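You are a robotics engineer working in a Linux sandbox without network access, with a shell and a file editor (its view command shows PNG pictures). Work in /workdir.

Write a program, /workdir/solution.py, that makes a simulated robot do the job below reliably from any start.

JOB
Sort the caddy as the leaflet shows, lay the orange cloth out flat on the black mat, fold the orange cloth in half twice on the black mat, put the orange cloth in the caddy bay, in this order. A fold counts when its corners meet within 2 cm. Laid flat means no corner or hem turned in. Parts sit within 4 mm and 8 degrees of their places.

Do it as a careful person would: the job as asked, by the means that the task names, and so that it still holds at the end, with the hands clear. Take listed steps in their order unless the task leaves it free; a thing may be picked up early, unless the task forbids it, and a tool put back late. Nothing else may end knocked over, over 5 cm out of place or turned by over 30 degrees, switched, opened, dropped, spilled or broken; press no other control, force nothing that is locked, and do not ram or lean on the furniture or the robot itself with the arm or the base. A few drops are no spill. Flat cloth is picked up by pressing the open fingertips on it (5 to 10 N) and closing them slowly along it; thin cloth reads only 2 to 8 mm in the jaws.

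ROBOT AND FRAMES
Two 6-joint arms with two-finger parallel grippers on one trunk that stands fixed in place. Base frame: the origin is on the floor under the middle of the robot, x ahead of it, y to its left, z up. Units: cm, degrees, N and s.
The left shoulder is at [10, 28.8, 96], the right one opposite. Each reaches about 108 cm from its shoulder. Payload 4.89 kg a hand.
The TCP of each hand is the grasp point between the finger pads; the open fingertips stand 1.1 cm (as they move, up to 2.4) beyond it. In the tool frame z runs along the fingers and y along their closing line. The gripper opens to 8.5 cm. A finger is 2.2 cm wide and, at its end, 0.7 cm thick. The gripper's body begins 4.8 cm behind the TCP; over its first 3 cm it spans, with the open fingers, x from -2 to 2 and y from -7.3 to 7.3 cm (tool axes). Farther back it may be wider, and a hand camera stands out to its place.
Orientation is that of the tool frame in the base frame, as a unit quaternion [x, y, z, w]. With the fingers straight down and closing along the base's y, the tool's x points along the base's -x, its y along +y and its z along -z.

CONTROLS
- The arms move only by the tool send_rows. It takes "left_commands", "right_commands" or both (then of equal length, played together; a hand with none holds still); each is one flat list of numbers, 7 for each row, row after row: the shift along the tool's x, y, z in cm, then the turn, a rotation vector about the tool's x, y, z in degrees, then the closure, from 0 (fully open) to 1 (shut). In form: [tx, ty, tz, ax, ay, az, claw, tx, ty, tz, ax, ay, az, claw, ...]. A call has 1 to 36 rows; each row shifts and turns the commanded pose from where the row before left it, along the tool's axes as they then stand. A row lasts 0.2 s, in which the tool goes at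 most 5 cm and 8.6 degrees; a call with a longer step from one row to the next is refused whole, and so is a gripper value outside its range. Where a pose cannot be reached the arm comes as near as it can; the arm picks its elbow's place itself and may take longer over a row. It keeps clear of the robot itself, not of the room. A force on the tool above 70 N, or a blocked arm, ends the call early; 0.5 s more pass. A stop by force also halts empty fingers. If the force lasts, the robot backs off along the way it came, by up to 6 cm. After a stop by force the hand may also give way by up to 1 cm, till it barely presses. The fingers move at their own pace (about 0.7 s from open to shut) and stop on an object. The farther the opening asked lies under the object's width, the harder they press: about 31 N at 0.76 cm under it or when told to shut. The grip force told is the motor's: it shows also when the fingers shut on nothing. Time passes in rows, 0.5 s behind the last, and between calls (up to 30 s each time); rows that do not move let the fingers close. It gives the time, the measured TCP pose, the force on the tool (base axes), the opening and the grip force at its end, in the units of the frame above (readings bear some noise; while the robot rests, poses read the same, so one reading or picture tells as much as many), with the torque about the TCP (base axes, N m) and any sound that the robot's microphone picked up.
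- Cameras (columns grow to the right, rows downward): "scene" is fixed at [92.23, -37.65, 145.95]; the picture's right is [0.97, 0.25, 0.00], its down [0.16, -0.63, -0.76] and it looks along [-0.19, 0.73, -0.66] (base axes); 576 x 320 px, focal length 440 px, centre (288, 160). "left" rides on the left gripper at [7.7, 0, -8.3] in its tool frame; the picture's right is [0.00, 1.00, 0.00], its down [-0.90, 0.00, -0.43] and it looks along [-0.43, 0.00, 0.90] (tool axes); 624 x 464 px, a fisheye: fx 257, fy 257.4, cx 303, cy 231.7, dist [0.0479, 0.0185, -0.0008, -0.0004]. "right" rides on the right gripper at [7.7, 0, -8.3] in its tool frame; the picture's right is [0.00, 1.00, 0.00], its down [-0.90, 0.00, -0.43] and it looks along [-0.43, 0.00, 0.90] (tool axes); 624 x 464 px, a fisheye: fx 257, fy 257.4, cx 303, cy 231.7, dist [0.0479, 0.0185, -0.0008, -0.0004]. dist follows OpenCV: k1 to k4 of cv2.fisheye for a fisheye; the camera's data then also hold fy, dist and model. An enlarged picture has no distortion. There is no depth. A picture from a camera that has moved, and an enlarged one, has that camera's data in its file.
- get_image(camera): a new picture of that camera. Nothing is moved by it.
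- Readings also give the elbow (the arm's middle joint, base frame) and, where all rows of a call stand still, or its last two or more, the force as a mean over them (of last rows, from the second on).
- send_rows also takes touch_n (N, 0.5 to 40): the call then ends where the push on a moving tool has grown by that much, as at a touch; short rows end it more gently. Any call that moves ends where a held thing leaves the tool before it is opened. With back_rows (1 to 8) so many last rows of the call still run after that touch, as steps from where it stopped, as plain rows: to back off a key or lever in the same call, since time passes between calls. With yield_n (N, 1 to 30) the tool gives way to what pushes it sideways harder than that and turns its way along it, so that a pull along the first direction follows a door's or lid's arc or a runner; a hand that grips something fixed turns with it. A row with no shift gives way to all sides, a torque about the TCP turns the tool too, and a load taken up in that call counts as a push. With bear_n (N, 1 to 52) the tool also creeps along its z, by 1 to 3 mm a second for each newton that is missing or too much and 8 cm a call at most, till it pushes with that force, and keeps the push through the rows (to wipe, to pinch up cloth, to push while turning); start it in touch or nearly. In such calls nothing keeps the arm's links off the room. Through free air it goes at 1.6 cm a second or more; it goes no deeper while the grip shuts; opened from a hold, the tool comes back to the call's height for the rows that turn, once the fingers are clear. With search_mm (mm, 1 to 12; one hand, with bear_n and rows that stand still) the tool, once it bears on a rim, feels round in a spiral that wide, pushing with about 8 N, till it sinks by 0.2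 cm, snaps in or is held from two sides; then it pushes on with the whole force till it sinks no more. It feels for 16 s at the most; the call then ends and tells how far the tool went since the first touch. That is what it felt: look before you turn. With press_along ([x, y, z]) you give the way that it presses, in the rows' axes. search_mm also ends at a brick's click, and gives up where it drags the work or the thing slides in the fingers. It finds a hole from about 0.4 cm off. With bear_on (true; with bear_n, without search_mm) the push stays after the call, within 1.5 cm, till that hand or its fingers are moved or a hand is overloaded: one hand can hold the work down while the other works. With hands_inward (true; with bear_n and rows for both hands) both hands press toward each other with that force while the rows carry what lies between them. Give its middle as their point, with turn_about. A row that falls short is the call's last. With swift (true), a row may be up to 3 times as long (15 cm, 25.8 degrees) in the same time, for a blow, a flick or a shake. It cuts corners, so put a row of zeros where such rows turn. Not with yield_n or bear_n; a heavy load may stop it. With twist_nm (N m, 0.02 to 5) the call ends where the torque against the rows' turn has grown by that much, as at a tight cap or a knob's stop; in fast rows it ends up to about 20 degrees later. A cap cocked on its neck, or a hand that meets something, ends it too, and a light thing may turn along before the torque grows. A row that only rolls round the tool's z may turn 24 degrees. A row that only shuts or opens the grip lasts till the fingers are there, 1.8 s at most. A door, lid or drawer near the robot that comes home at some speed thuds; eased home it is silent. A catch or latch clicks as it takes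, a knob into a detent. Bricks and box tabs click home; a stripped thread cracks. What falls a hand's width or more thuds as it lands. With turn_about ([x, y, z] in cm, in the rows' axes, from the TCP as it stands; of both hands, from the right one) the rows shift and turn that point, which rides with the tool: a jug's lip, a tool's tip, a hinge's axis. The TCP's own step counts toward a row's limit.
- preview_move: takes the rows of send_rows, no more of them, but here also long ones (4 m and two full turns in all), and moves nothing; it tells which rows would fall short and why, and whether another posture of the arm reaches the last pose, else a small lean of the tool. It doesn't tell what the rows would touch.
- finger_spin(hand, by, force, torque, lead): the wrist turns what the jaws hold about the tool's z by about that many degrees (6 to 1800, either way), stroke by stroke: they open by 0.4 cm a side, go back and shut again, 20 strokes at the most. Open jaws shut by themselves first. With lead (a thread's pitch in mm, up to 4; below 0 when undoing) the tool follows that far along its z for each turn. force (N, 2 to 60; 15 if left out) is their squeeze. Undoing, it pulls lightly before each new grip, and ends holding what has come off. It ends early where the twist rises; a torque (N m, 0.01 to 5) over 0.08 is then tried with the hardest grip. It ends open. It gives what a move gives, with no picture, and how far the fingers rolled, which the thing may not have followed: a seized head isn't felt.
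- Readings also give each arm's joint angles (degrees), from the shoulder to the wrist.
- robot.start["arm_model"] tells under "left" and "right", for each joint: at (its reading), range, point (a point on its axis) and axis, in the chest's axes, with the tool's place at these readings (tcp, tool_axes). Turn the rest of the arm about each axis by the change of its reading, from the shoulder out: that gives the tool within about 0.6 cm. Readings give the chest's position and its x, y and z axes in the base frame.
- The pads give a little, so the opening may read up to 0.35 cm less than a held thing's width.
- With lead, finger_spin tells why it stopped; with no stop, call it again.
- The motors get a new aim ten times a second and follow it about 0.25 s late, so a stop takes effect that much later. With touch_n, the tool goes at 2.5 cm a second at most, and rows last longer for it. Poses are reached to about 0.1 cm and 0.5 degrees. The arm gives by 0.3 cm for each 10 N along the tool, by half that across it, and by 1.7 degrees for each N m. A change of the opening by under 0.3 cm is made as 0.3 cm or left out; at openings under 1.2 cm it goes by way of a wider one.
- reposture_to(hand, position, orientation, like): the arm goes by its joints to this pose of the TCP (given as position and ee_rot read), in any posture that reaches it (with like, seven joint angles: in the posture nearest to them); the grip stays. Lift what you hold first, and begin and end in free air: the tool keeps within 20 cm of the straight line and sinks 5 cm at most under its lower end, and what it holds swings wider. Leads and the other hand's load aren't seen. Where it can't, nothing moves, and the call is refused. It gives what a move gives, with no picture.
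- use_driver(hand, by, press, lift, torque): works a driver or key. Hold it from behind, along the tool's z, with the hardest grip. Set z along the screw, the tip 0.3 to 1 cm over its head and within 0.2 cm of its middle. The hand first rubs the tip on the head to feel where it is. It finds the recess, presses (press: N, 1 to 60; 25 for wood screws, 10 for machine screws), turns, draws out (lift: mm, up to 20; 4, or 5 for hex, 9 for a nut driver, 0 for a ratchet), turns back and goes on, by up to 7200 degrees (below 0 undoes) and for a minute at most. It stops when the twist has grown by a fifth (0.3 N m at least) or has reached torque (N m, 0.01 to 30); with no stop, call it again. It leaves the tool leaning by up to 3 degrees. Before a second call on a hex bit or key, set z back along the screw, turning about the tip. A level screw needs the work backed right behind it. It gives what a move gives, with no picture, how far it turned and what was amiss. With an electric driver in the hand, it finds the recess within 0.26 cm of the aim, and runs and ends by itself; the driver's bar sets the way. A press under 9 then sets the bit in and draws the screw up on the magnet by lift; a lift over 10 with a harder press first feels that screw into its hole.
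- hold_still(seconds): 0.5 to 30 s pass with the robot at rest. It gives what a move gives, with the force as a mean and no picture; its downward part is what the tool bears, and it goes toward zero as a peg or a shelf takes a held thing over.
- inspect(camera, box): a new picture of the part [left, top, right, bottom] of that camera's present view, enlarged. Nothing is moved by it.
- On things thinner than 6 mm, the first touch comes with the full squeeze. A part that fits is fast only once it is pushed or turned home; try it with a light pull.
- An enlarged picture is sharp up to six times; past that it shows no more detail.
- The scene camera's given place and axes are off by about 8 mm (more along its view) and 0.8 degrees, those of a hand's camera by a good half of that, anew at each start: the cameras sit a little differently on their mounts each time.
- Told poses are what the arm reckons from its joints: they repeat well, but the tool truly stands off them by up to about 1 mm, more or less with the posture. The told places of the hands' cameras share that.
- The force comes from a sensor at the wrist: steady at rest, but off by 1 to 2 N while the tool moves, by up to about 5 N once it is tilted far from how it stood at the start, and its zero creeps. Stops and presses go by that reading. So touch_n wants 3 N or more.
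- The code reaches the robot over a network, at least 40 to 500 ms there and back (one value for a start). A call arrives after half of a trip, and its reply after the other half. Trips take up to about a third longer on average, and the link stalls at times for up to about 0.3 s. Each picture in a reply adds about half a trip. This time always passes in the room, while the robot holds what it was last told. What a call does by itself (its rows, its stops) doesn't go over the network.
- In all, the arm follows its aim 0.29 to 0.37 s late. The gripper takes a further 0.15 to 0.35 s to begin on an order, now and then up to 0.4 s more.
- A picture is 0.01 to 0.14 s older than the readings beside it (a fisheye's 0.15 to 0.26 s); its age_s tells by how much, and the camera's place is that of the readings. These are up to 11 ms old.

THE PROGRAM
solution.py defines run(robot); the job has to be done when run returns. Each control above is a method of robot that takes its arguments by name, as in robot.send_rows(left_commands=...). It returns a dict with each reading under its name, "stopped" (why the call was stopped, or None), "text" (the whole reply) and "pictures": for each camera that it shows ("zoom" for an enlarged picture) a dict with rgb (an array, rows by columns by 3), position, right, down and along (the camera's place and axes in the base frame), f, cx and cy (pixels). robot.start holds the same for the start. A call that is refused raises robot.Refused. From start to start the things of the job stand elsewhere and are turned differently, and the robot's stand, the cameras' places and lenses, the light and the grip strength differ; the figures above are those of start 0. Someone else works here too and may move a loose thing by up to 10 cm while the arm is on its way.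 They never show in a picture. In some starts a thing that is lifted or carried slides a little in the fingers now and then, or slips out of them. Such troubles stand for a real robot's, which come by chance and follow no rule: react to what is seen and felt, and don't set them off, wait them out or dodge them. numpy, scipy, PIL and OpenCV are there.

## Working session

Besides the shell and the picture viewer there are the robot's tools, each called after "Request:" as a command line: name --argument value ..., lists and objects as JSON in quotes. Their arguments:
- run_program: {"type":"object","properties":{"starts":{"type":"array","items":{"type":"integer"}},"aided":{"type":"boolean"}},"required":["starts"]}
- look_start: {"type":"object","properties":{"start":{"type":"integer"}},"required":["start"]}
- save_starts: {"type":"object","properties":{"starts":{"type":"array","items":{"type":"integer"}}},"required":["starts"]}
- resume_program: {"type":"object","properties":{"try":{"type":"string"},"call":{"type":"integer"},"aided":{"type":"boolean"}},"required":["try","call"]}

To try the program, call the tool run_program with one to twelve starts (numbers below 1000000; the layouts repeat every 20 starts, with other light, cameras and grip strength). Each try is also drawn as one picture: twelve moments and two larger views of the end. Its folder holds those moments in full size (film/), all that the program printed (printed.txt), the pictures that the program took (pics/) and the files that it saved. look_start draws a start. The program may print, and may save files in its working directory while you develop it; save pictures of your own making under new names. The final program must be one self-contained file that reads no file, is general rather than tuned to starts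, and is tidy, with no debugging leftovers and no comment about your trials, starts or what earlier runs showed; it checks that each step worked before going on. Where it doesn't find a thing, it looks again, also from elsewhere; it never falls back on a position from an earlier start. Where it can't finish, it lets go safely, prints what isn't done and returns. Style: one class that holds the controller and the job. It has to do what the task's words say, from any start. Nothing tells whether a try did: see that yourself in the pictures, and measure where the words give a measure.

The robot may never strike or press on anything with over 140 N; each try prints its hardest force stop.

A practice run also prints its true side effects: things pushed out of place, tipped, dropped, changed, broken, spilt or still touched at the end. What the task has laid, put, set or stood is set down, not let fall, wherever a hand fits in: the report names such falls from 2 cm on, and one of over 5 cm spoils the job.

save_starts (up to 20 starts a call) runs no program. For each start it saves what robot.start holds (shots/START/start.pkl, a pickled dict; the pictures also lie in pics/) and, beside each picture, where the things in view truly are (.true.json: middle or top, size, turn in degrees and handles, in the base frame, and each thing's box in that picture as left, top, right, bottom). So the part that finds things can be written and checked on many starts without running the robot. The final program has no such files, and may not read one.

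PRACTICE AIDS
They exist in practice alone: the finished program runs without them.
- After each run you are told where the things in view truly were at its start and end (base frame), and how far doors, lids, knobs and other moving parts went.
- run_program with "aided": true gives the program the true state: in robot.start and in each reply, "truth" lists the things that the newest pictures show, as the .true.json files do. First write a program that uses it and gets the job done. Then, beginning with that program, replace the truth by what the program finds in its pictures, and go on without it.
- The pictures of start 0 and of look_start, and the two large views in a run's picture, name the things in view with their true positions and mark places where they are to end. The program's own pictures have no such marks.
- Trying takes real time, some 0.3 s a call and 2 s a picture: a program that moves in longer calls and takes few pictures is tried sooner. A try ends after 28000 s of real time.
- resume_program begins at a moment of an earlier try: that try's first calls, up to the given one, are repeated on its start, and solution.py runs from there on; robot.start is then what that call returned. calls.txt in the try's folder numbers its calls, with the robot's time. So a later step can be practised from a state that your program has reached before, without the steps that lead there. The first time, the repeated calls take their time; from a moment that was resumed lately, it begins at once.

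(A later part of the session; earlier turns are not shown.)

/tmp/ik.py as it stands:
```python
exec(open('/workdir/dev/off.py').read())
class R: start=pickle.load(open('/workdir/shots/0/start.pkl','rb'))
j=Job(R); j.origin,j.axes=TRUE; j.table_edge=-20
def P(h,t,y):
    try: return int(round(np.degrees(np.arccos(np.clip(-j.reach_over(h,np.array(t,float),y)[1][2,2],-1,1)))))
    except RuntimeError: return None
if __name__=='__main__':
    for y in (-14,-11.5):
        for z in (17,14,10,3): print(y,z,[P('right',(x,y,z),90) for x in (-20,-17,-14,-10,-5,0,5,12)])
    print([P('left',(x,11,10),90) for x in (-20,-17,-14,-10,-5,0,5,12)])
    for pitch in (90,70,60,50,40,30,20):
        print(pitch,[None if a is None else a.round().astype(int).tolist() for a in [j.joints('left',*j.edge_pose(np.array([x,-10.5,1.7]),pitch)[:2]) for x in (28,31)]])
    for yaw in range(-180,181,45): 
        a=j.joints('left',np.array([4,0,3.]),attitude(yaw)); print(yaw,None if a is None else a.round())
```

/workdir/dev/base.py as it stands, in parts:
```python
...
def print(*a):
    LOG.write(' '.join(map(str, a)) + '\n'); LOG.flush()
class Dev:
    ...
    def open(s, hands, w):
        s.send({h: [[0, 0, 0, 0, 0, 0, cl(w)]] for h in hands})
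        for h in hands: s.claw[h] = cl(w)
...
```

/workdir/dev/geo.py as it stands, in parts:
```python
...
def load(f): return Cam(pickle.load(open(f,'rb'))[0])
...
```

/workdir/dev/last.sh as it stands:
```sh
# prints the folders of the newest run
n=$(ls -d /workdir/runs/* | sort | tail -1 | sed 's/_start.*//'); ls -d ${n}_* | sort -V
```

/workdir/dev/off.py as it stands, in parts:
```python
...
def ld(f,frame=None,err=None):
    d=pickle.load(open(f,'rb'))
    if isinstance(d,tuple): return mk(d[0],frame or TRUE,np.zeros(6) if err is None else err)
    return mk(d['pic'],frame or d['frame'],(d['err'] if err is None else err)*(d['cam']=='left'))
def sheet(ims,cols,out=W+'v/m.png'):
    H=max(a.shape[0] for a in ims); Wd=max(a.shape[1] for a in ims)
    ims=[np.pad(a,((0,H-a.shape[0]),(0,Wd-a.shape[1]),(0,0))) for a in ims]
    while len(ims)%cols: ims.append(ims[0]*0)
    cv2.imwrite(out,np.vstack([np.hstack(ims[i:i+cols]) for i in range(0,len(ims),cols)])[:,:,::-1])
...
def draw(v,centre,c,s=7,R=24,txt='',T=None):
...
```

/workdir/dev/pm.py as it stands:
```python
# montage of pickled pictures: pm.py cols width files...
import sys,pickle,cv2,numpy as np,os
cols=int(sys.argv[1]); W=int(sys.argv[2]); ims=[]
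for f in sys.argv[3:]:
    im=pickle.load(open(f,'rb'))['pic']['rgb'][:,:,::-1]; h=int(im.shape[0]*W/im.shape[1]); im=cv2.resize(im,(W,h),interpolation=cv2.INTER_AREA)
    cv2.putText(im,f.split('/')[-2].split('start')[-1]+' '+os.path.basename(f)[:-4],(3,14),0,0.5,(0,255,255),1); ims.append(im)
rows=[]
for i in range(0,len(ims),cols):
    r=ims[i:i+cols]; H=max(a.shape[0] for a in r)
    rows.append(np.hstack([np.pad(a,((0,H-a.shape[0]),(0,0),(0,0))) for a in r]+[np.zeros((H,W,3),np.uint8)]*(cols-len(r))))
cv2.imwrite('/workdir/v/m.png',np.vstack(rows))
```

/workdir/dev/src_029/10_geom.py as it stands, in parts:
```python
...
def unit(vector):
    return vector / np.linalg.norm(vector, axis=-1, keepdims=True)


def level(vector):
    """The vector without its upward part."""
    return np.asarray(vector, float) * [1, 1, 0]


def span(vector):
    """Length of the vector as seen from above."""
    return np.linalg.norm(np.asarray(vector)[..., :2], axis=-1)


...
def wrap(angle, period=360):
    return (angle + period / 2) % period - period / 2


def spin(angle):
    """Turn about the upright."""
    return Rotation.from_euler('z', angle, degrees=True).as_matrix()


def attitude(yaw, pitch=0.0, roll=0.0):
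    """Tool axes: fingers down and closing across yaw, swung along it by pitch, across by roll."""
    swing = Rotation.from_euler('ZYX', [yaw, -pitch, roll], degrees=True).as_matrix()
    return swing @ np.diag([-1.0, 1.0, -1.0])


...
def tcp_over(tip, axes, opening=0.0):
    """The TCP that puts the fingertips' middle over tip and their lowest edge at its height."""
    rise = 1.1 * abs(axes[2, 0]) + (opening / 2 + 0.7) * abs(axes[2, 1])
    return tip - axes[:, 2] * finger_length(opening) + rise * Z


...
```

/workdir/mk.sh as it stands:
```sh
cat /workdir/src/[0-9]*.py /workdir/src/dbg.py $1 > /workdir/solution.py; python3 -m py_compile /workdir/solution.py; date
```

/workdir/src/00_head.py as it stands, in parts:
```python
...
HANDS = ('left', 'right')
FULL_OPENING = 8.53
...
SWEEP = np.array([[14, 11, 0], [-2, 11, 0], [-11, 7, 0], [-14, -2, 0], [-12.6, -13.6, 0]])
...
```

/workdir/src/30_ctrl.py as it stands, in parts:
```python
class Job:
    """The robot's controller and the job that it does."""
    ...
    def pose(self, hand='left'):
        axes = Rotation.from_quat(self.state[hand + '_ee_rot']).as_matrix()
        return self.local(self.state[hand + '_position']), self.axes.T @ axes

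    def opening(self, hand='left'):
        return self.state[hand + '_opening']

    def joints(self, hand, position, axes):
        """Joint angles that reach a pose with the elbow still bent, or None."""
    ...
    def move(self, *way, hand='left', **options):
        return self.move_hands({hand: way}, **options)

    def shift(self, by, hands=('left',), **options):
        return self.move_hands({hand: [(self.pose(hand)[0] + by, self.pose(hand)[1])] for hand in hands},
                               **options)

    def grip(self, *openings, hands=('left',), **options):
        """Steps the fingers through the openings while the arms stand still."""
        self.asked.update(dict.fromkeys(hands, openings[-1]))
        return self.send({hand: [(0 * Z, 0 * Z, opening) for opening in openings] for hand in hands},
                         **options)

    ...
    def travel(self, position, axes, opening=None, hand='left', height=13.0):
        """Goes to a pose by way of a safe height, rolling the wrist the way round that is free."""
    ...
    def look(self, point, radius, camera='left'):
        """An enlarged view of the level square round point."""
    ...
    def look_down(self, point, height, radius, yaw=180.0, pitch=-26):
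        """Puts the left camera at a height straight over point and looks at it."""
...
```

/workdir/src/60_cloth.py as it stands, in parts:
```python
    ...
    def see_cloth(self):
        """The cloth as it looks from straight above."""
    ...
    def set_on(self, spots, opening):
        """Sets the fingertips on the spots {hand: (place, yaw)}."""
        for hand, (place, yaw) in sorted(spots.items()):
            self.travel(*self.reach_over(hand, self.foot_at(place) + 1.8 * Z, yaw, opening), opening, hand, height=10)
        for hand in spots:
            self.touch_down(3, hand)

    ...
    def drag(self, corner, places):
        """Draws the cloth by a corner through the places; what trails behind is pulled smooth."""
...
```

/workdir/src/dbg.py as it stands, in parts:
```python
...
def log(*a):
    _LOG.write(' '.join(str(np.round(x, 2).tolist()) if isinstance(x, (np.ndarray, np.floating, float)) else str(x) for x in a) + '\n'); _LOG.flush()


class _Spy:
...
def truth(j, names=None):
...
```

View /workdir/v/m.png

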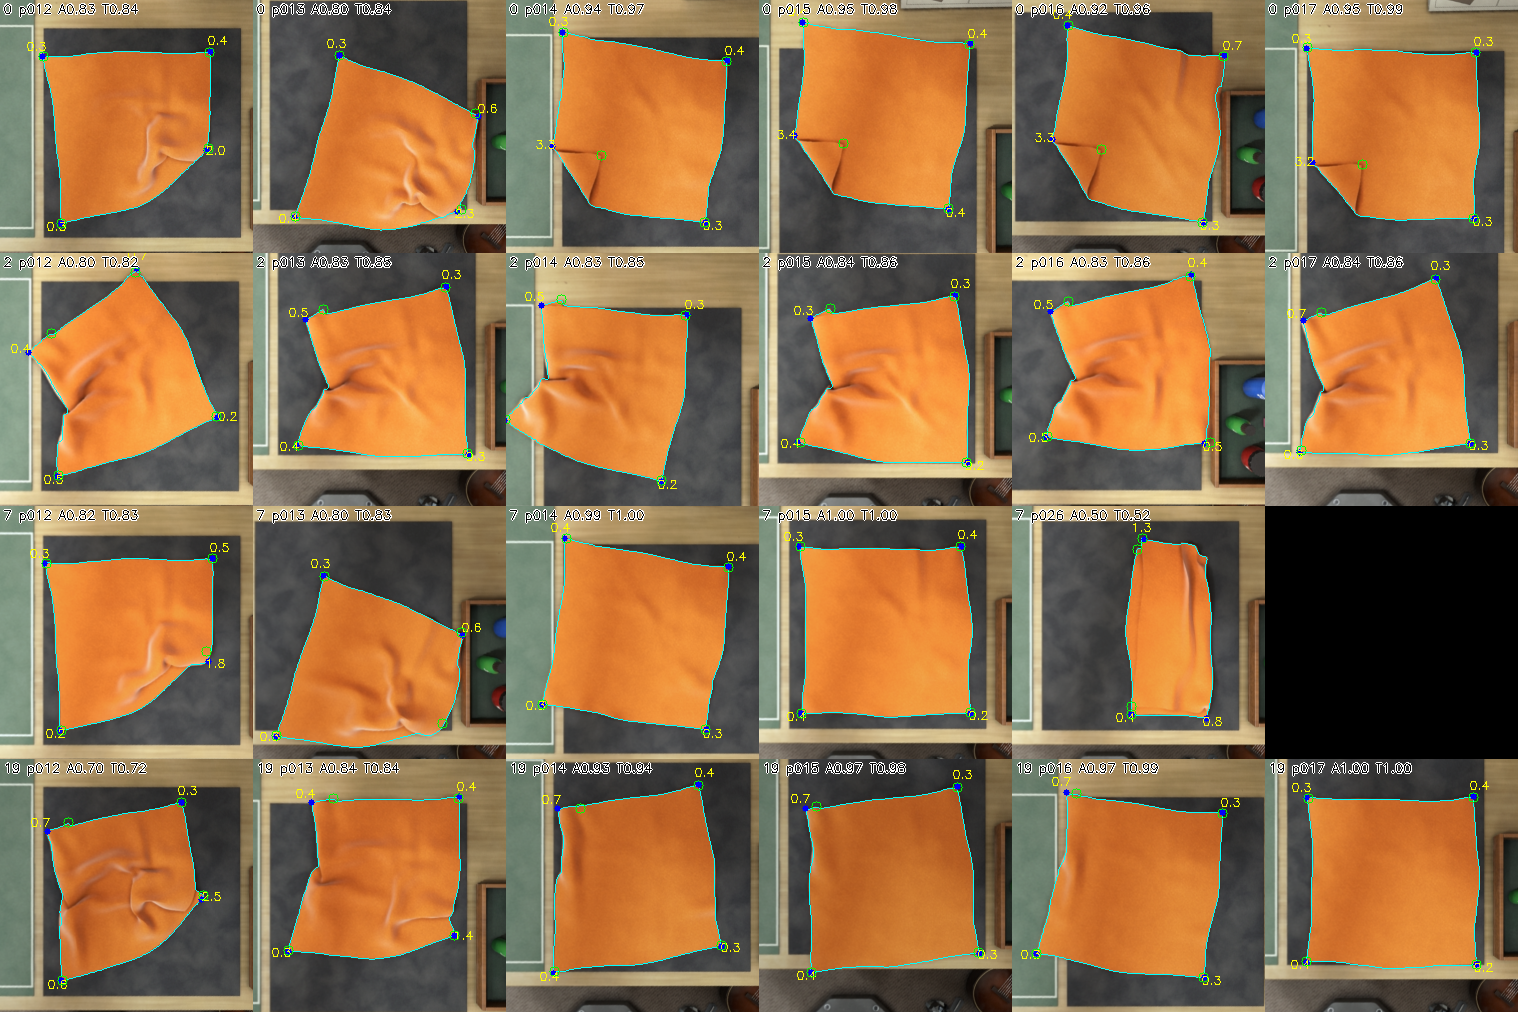

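```bash
cd /workdir; grep -m3 -B3 -A2 "^sweep" runs/032_start2/log.txt | cut -c1-200; sed -n 28,40p runs/032_start2/calls.txt; cat >> src/dbg.py <<'E'


def restore(robot, d, p):
    spy = _Spy(robot); spy.start = _pk.load(open('/workdir/shots/%d/start.pkl' % (int(d.split('start')[1]) % 20), 'rb'))
    j = Job(spy); spy.job = j; D = _pk.load(open('/workdir/runs/%s/%s.pkl' % (d, p), 'rb'))
    j.origin, j.axes = D['frame']; j.mount_error = D['err']; j.gains = D['gains']
    j.state = robot.start if 'left_position' in robot.start else D['state']
    j.asked = {hand: j.opening(hand) for hand in HANDS}
    j.table_edge = -20.0; j.bay = np.array([28, -6, 2.4]); j.bay_yaw = 0.0
    return j
E
cat > /tmp/run5.py <<'E'


def slide(self, spot, yaw, way, opening=0.0, force=4):
    half_turn = way[-1][1] / 2
    self.set_on({'left': (spot, wrap(yaw + half_turn - 90, 180) + 90 - half_turn)}, opening)
    self.grip(*[opening] * 3, bear_n=force)
    position, axes = self.pose()
    last = spot, 0
    for place, turn in way:
        for s in (0.5, 1):
            self.move((position + level(last[0] + s * (place - last[0]) - spot), spin(last[1] + s * (turn - last[1])) @ axes), step=1.3, turn=5, bear_n=force)
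            self.look(np.array([8, 10, 0]), 26, 'scene'); truth(self, ['cloth'])
        last = place, turn
    self.shift(5 * Z, step=1.5)


def run(robot):
    try:
        j = restore(robot, '032_start2', 'p011'); Job.slide = slide
        c = j.see_cloth()
        corner = min([k for k in c.corners if k.inward @ unit(c.middle) > 0.3], key=lambda corner: corner.flaw + span(corner.place) / 10)
        j.drag(corner, SWEEP)
        j.see_cloth()
    except Exception:
        log(_tb.format_exc()[-600:])
E
sh mk.sh /tmp/run5.py
```

```text
  #32 pic p011 left
     true cloth [[20.4, 22.0, 0.1], [21.3, 7.6, 0.1], [35.9, 10.1, 0.1], [35.2, 23.4, 0.2]] 0.32 5.8
     cloth area 0.31 [28.16, 15.24, -0.05] corners [35.5, 10.0]:3.9 [37.8, 16.9]:3.7 [35.3, 23.9]:1.6 [19.8, 22.3]:4.2 [18.0, 16.8]:6.2 [21.3, 7.7]:2.7 t 55.0 wall 8875
sweep [21.32, 7.74, -0.05]
  #41 pic p012 left
     true cloth [[-14.7, 8.7, 0.3], [-13.7, -14.9, 0.3], [12.7, -5.1, 0.3], [-0.7, 18.9, 0.4]] 0.82 2.7
28 50.9 s send_rows
29 51.2 s inspect
30 53.9 s send_rows
31 55.0 s send_rows
32 55.3 s inspect
33 61.0 s send_rows
34 63.4 s send_rows
35 65.0 s send_rows
36 73.2 s send_rows
37 75.9 s send_rows
38 77.7 s send_rows
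39 82.7 s send_rows
40 83.8 s send_rows
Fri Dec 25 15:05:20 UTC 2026
```

Request:
resume_program --try "032_start2" --call 31 --aided true

```text
start 2: the program ran to its end; ended at 100 s after 30 calls; force stops 0; side effects: none; picture: runs/033_start2/film.png
truly, at the start (base frame, cm): blue guitar polish bottle middle [83.8, 27.0, 79.1], turned -45.0 degrees; yellow fretboard oil bottle middle [88.5, 22.3, 78.6], turned -45.0 degrees; green string cleaner bottle middle [77.4, 25.2, 78.1], turned -45.0 degrees; white nut lubricant bottle middle [86.8, 15.9, 77.6], turned -45.0 degrees; red wax pot middle [75.7, 18.9, 76.5], turned -45.0 degrees; purple coarse fret eraser middle [80.4, 14.2, 76.7], turned -45.0 degrees; pink fine fret eraser middle [82.1, 20.6, 76.7], turned -45.0 degrees; orange cloth middle [96.6, 35.7, 75.6], its own corners [[96.6, 45.8, 74.1], [87.1, 35.0, 74.1], [99.2, 26.5, 74.1], [108.1, 36.4, 74.2]], 32% lying open; black mat top [66.5, 44.6, 74.2], turned -45.0 degrees; caddy bay top [82.1, 20.6, 74.7], turned -45.0 degrees; blue t-shirt middle [32.9, 81.8, 77.1], its own corners (two of the hem, then the upper outer ends) [[25.4, 80.7, 74.4], [29.5, 80.1, 74.4], [39.2, 78.3, 74.3], [22.3, 84.5, 74.3]], the middle of its top edge [43.8, 88.8, 75.6], 18% lying open; care kit caddy middle [86.3, 16.3, 75.3], turned -45.0 degrees
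truly, at the end (base frame, cm): blue guitar polish bottle middle [83.8, 27.0, 79.1], turned -45.0 degrees; yellow fretboard oil bottle middle [88.5, 22.3, 78.6], turned -45.0 degrees; green string cleaner bottle middle [77.4, 25.2, 78.1], turned -45.0 degrees; white nut lubricant bottle middle [86.8, 15.9, 77.6], turned -45.0 degrees; red wax pot middle [75.7, 18.9, 76.5], turned -45.0 degrees; purple coarse fret eraser middle [80.4, 14.2, 76.7], turned -45.0 degrees; pink fine fret eraser middle [82.1, 20.6, 76.7], turned -45.0 degrees; orange cloth middle [65.7, 47.7, 74.5], its own corners [[67.2, 61.5, 74.3], [46.3, 43.3, 74.3], [71.2, 30.0, 74.3], [83.5, 54.3, 74.4]], 91% lying open; black mat top [66.5, 44.6, 74.2], turned -45.0 degrees; caddy bay top [82.1, 20.6, 74.7], turned -45.0 degrees
```

```bash
cd /workdir; d=$(sh dev/last.sh); grep -v "pic p" $d/log.txt | cut -c1-150; cat > /tmp/t12.py <<'E'
# t12.py cols scale cx cy R pkls: plan views
exec(open('/workdir/dev/off.py').read())
cols=int(sys.argv[1]); s=float(sys.argv[2]); ce=np.array([float(sys.argv[3]),float(sys.argv[4]),0.2]); R=float(sys.argv[5]); ims=[]
for f in sys.argv[6:]:
    D=pickle.load(open(f,'rb')); ims.append(draw(ld(f),ce,None,s,R=R,txt=f[-8:-4],T=D['truth']))
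sheet(ims,cols)
E
python3 /tmp/t12.py 4 6 10 8 30 $d/p0*.pkl
```

```text
     true cloth [[20.4, 22.0, 0.1], [21.3, 7.6, 0.1], [35.9, 10.1, 0.1], [35.2, 23.4, 0.2]] 0.32 5.8
     cloth area 0.31 [28.15, 15.23, -0.05] corners [35.5, 10.0]:3.7 [37.8, 16.8]:3.4 [35.4, 23.9]:1.6 [19.8, 22.3]:4.2 [17.8, 16.8]:5.8 [21.4, 7.7]:2.
     true cloth [[20.3, 23.4, 0.1], [16.9, 8.8, 0.1], [36.0, 10.1, 0.1], [35.2, 23.4, 0.2]] 0.38 5.9
     true cloth [[20.4, 24.2, 0.1], [12.6, 10.1, 0.3], [35.9, 8.9, 0.1], [35.2, 23.4, 0.3]] 0.45 5.9
     true cloth [[16.5, 26.9, 0.1], [4.3, 10.3, 0.3], [31.4, 4.3, 0.1], [36.5, 22.0, 0.2]] 0.66 4.4
     true cloth [[14.1, 27.0, 0.1], [-3.8, 10.4, 0.3], [23.2, 4.0, 0.1], [30.3, 21.0, 0.2]] 0.71 4.2
     true cloth [[9.2, 26.3, 0.1], [-8.2, 8.5, 0.3], [18.9, 4.1, 0.1], [25.7, 21.1, 0.2]] 0.73 3.3
     true cloth [[5.0, 25.3, 0.1], [-12.7, 6.4, 0.3], [14.4, -0.6, 0.3], [21.8, 21.1, 0.2]] 0.82 2.2
     true cloth [[1.5, 24.4, 0.1], [-14.3, 1.7, 0.3], [13.6, -2.5, 0.3], [18.9, 21.1, 0.2]] 0.86 2.1
     true cloth [[-3.2, 21.9, 0.1], [-15.4, -3.1, 0.3], [12.7, -5.0, 0.3], [14.6, 21.4, 0.1]] 0.9 2.2
     true cloth [[-7.7, 17.7, 0.3], [-14.5, -9.1, 0.3], [13.4, -5.7, 0.3], [9.9, 21.0, 0.1]] 0.9 2.2
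     true cloth [[-11.5, 12.5, 0.3], [-13.5, -15.3, 0.3], [13.5, -7.1, 0.3], [5.1, 18.8, 0.4]] 0.91 2.2
     true cloth [[-11.5, 12.4, 0.3], [-13.5, -15.3, 0.3], [13.6, -7.1, 0.3], [5.1, 18.8, 0.4]] 0.91 2.2
     cloth area 0.9 [-1.91, 1.37, 0.15] corners [-13.5, -15.3]:0.3 [13.7, -7.1]:0.2 [5.4, 19.4]:0.5 [-16.2, 11.4]:0.6 t 99.5 wall 1417
```

View /workdir/v/m.png

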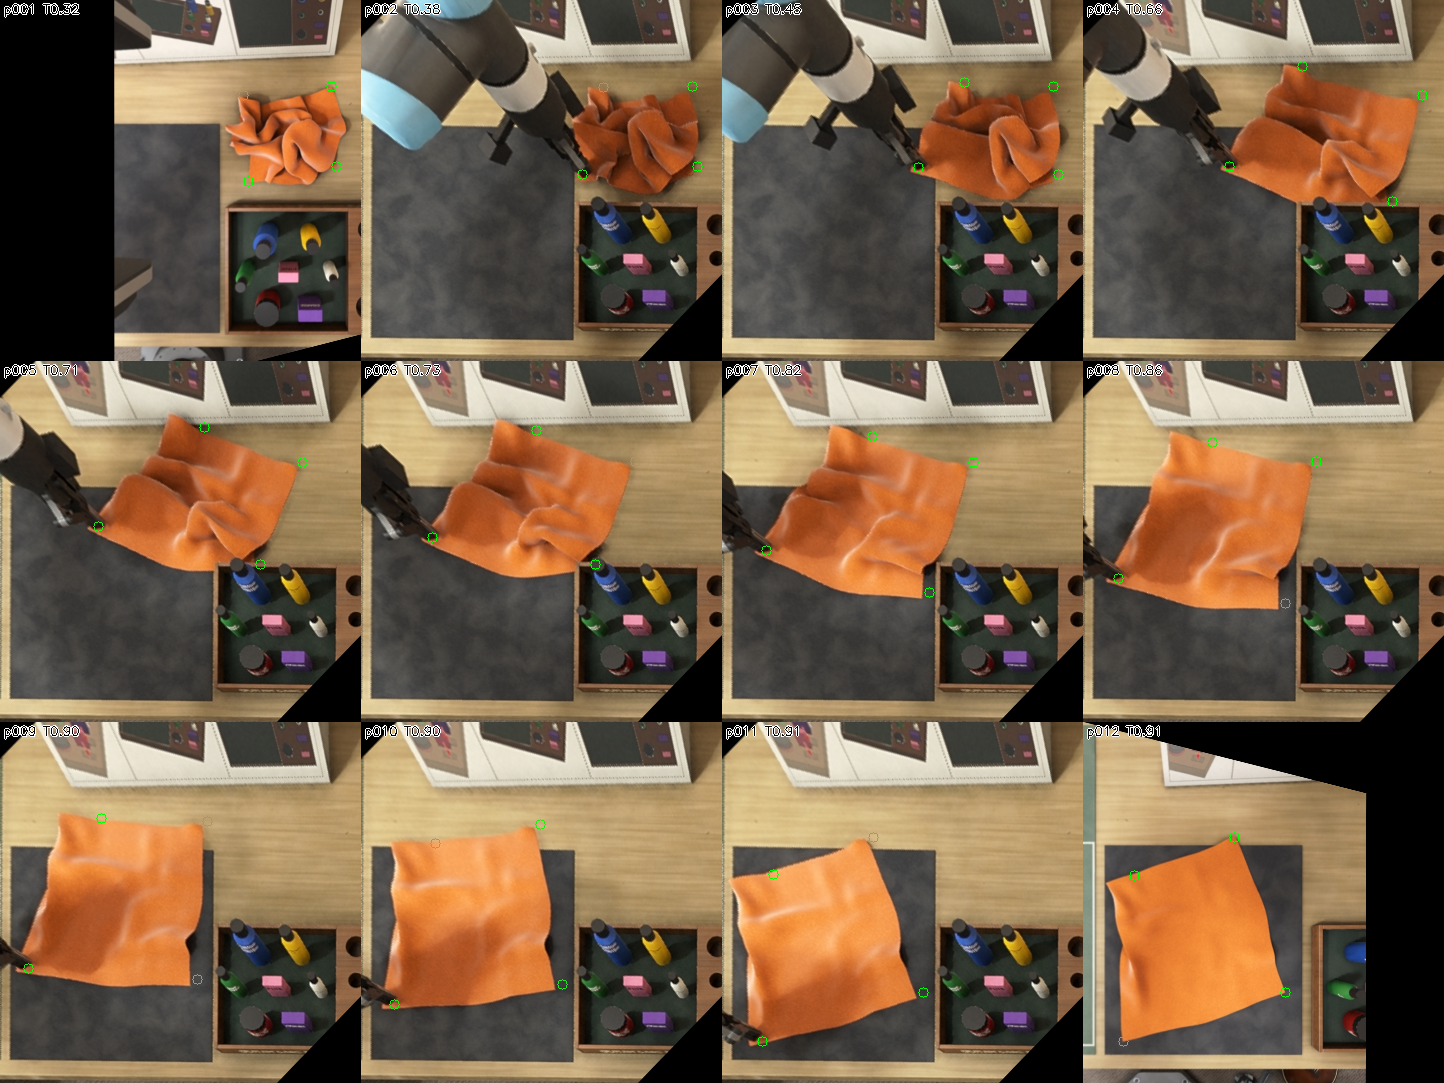

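```bash
cd /workdir; cat > /tmp/run6.py <<'E'


def run(robot):
    try:
        j = restore(robot, '032_start2', 'p011')
        j.look_down(np.array([28, 15, 0]), 24, 12)
        for yaw, pitch, tip in ((0, 55, (2, 19, 9)), (90, 50, (19, 0, 16)), (30, 30, (8, 12, 12))):
            a = attitude(yaw, pitch)
            if j.joints('left', np.array(tip, float), a) is None: continue
            j.travel(np.array(tip, float), a, FULL_OPENING, height=18); j.grip(FULL_OPENING)
            j.look(np.array([21, 17, 2]), 9)
        j.look(np.array([26, 15, 0]), 9, 'scene')
    except Exception:
        log(_tb.format_exc()[-600:])
E
sh mk.sh /tmp/run6.py
```

```text
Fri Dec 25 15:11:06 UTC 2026
```

Request:
resume_program --try "032_start2" --call 31

```text
start 2: the program ran to its end; ended at 80 s after 13 calls; force stops 0; side effects: none; picture: runs/034_start2/film.png
truly, at the start (base frame, cm): blue guitar polish bottle middle [83.8, 27.0, 79.1], turned -45.0 degrees; yellow fretboard oil bottle middle [88.5, 22.3, 78.6], turned -45.0 degrees; green string cleaner bottle middle [77.4, 25.2, 78.1], turned -45.0 degrees; white nut lubricant bottle middle [86.8, 15.9, 77.6], turned -45.0 degrees; red wax pot middle [75.7, 18.9, 76.5], turned -45.0 degrees; purple coarse fret eraser middle [80.4, 14.2, 76.7], turned -45.0 degrees; pink fine fret eraser middle [82.1, 20.6, 76.7], turned -45.0 degrees; orange cloth middle [96.6, 35.7, 75.6], its own corners [[96.6, 45.8, 74.1], [87.1, 35.0, 74.1], [99.2, 26.5, 74.1], [108.1, 36.4, 74.2]], 32% lying open; black mat top [66.5, 44.6, 74.2], turned -45.0 degrees; caddy bay top [82.1, 20.6, 74.7], turned -45.0 degrees; blue t-shirt middle [32.9, 81.8, 77.1], its own corners (two of the hem, then the upper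 outer ends) [[25.4, 80.7, 74.4], [29.5, 80.1, 74.4], [39.2, 78.3, 74.3], [22.3, 84.5, 74.3]], the middle of its top edge [43.8, 88.8, 75.6], 18% lying open; care kit caddy middle [86.3, 16.3, 75.3], turned -45.0 degrees
truly, at the end (base frame, cm): blue guitar polish bottle middle [83.8, 27.0, 79.1], turned -45.0 degrees; yellow fretboard oil bottle middle [88.5, 22.3, 78.6], turned -45.0 degrees; green string cleaner bottle middle [77.4, 25.2, 78.1], turned -45.0 degrees; white nut lubricant bottle middle [86.8, 15.9, 77.6], turned -45.0 degrees; red wax pot middle [75.7, 18.9, 76.5], turned -45.0 degrees; purple coarse fret eraser middle [80.4, 14.2, 76.7], turned -45.0 degrees; pink fine fret eraser middle [82.1, 20.6, 76.7], turned -45.0 degrees; orange cloth middle [96.6, 35.7, 75.6], its own corners [[96.6, 45.8, 74.1], [87.1, 35.0, 74.1], [99.2, 26.5, 74.1], [108.1, 36.4, 74.2]], 32% lying open; black mat top [66.5, 44.6, 74.2], turned -45.0 degrees; caddy bay top [82.1, 20.6, 74.7], turned -45.0 degrees; leaflet middle [103.1, 61.1, 87.3], turned -43.0 degrees; care kit caddy middle [86.3, 16.3, 75.3], turned -45.0 degrees
```

```bash
cd /workdir; d=$(sh dev/last.sh); cat $d/log.txt; python3 dev/pm.py 3 540 $d/p0*.pkl
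```

```text
  #3 pic p001 left
  #6 pic p002 left
  #9 pic p003 left
  #12 pic p004 left
  #13 pic p005 scene
```

View /workdir/v/m.png

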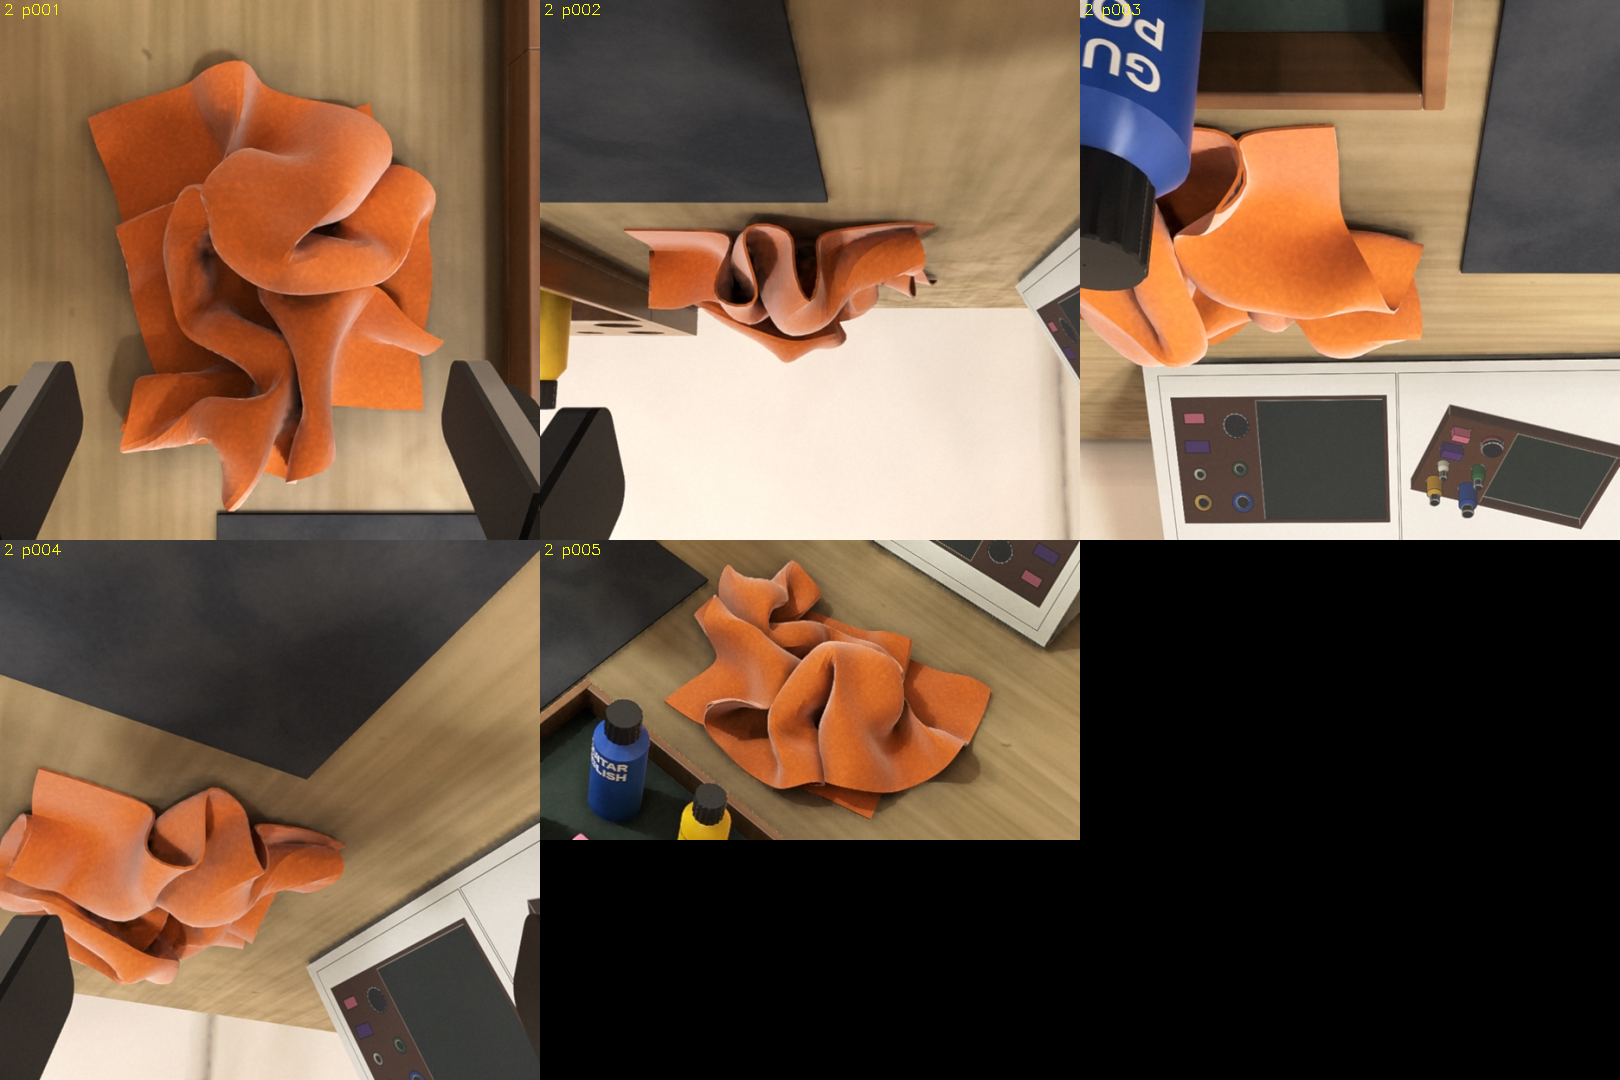

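```bash
cd /workdir; cat > /tmp/ik2.py <<'E'
exec(open('/tmp/ik.py').read().split("if __name__")[0])
for x,y in ((22,21),(28,21),(34,22.6),(38,22),(42,21),(46,20),(46,16)):
    r=[]
    for yaw in (20,45,70):
        for pitch in range(0,75,5):
            a=attitude(yaw,pitch)
            if j.joints('left',tcp_over(np.array([x,y,0.]),a),a) is not None: break
        else: pitch=None
        r.append(pitch)
    print(x,y,r)
E
python3 /tmp/ik2.py
```

```text
22 21 [0, 0, 0]
28 21 [10, 10, 10]
34 22.6 [25, 25, 25]
38 22 [35, 30, 40]
42 21 [40, 40, None]
46 20 [None, None, None]
46 16 [40, 40, None]
```

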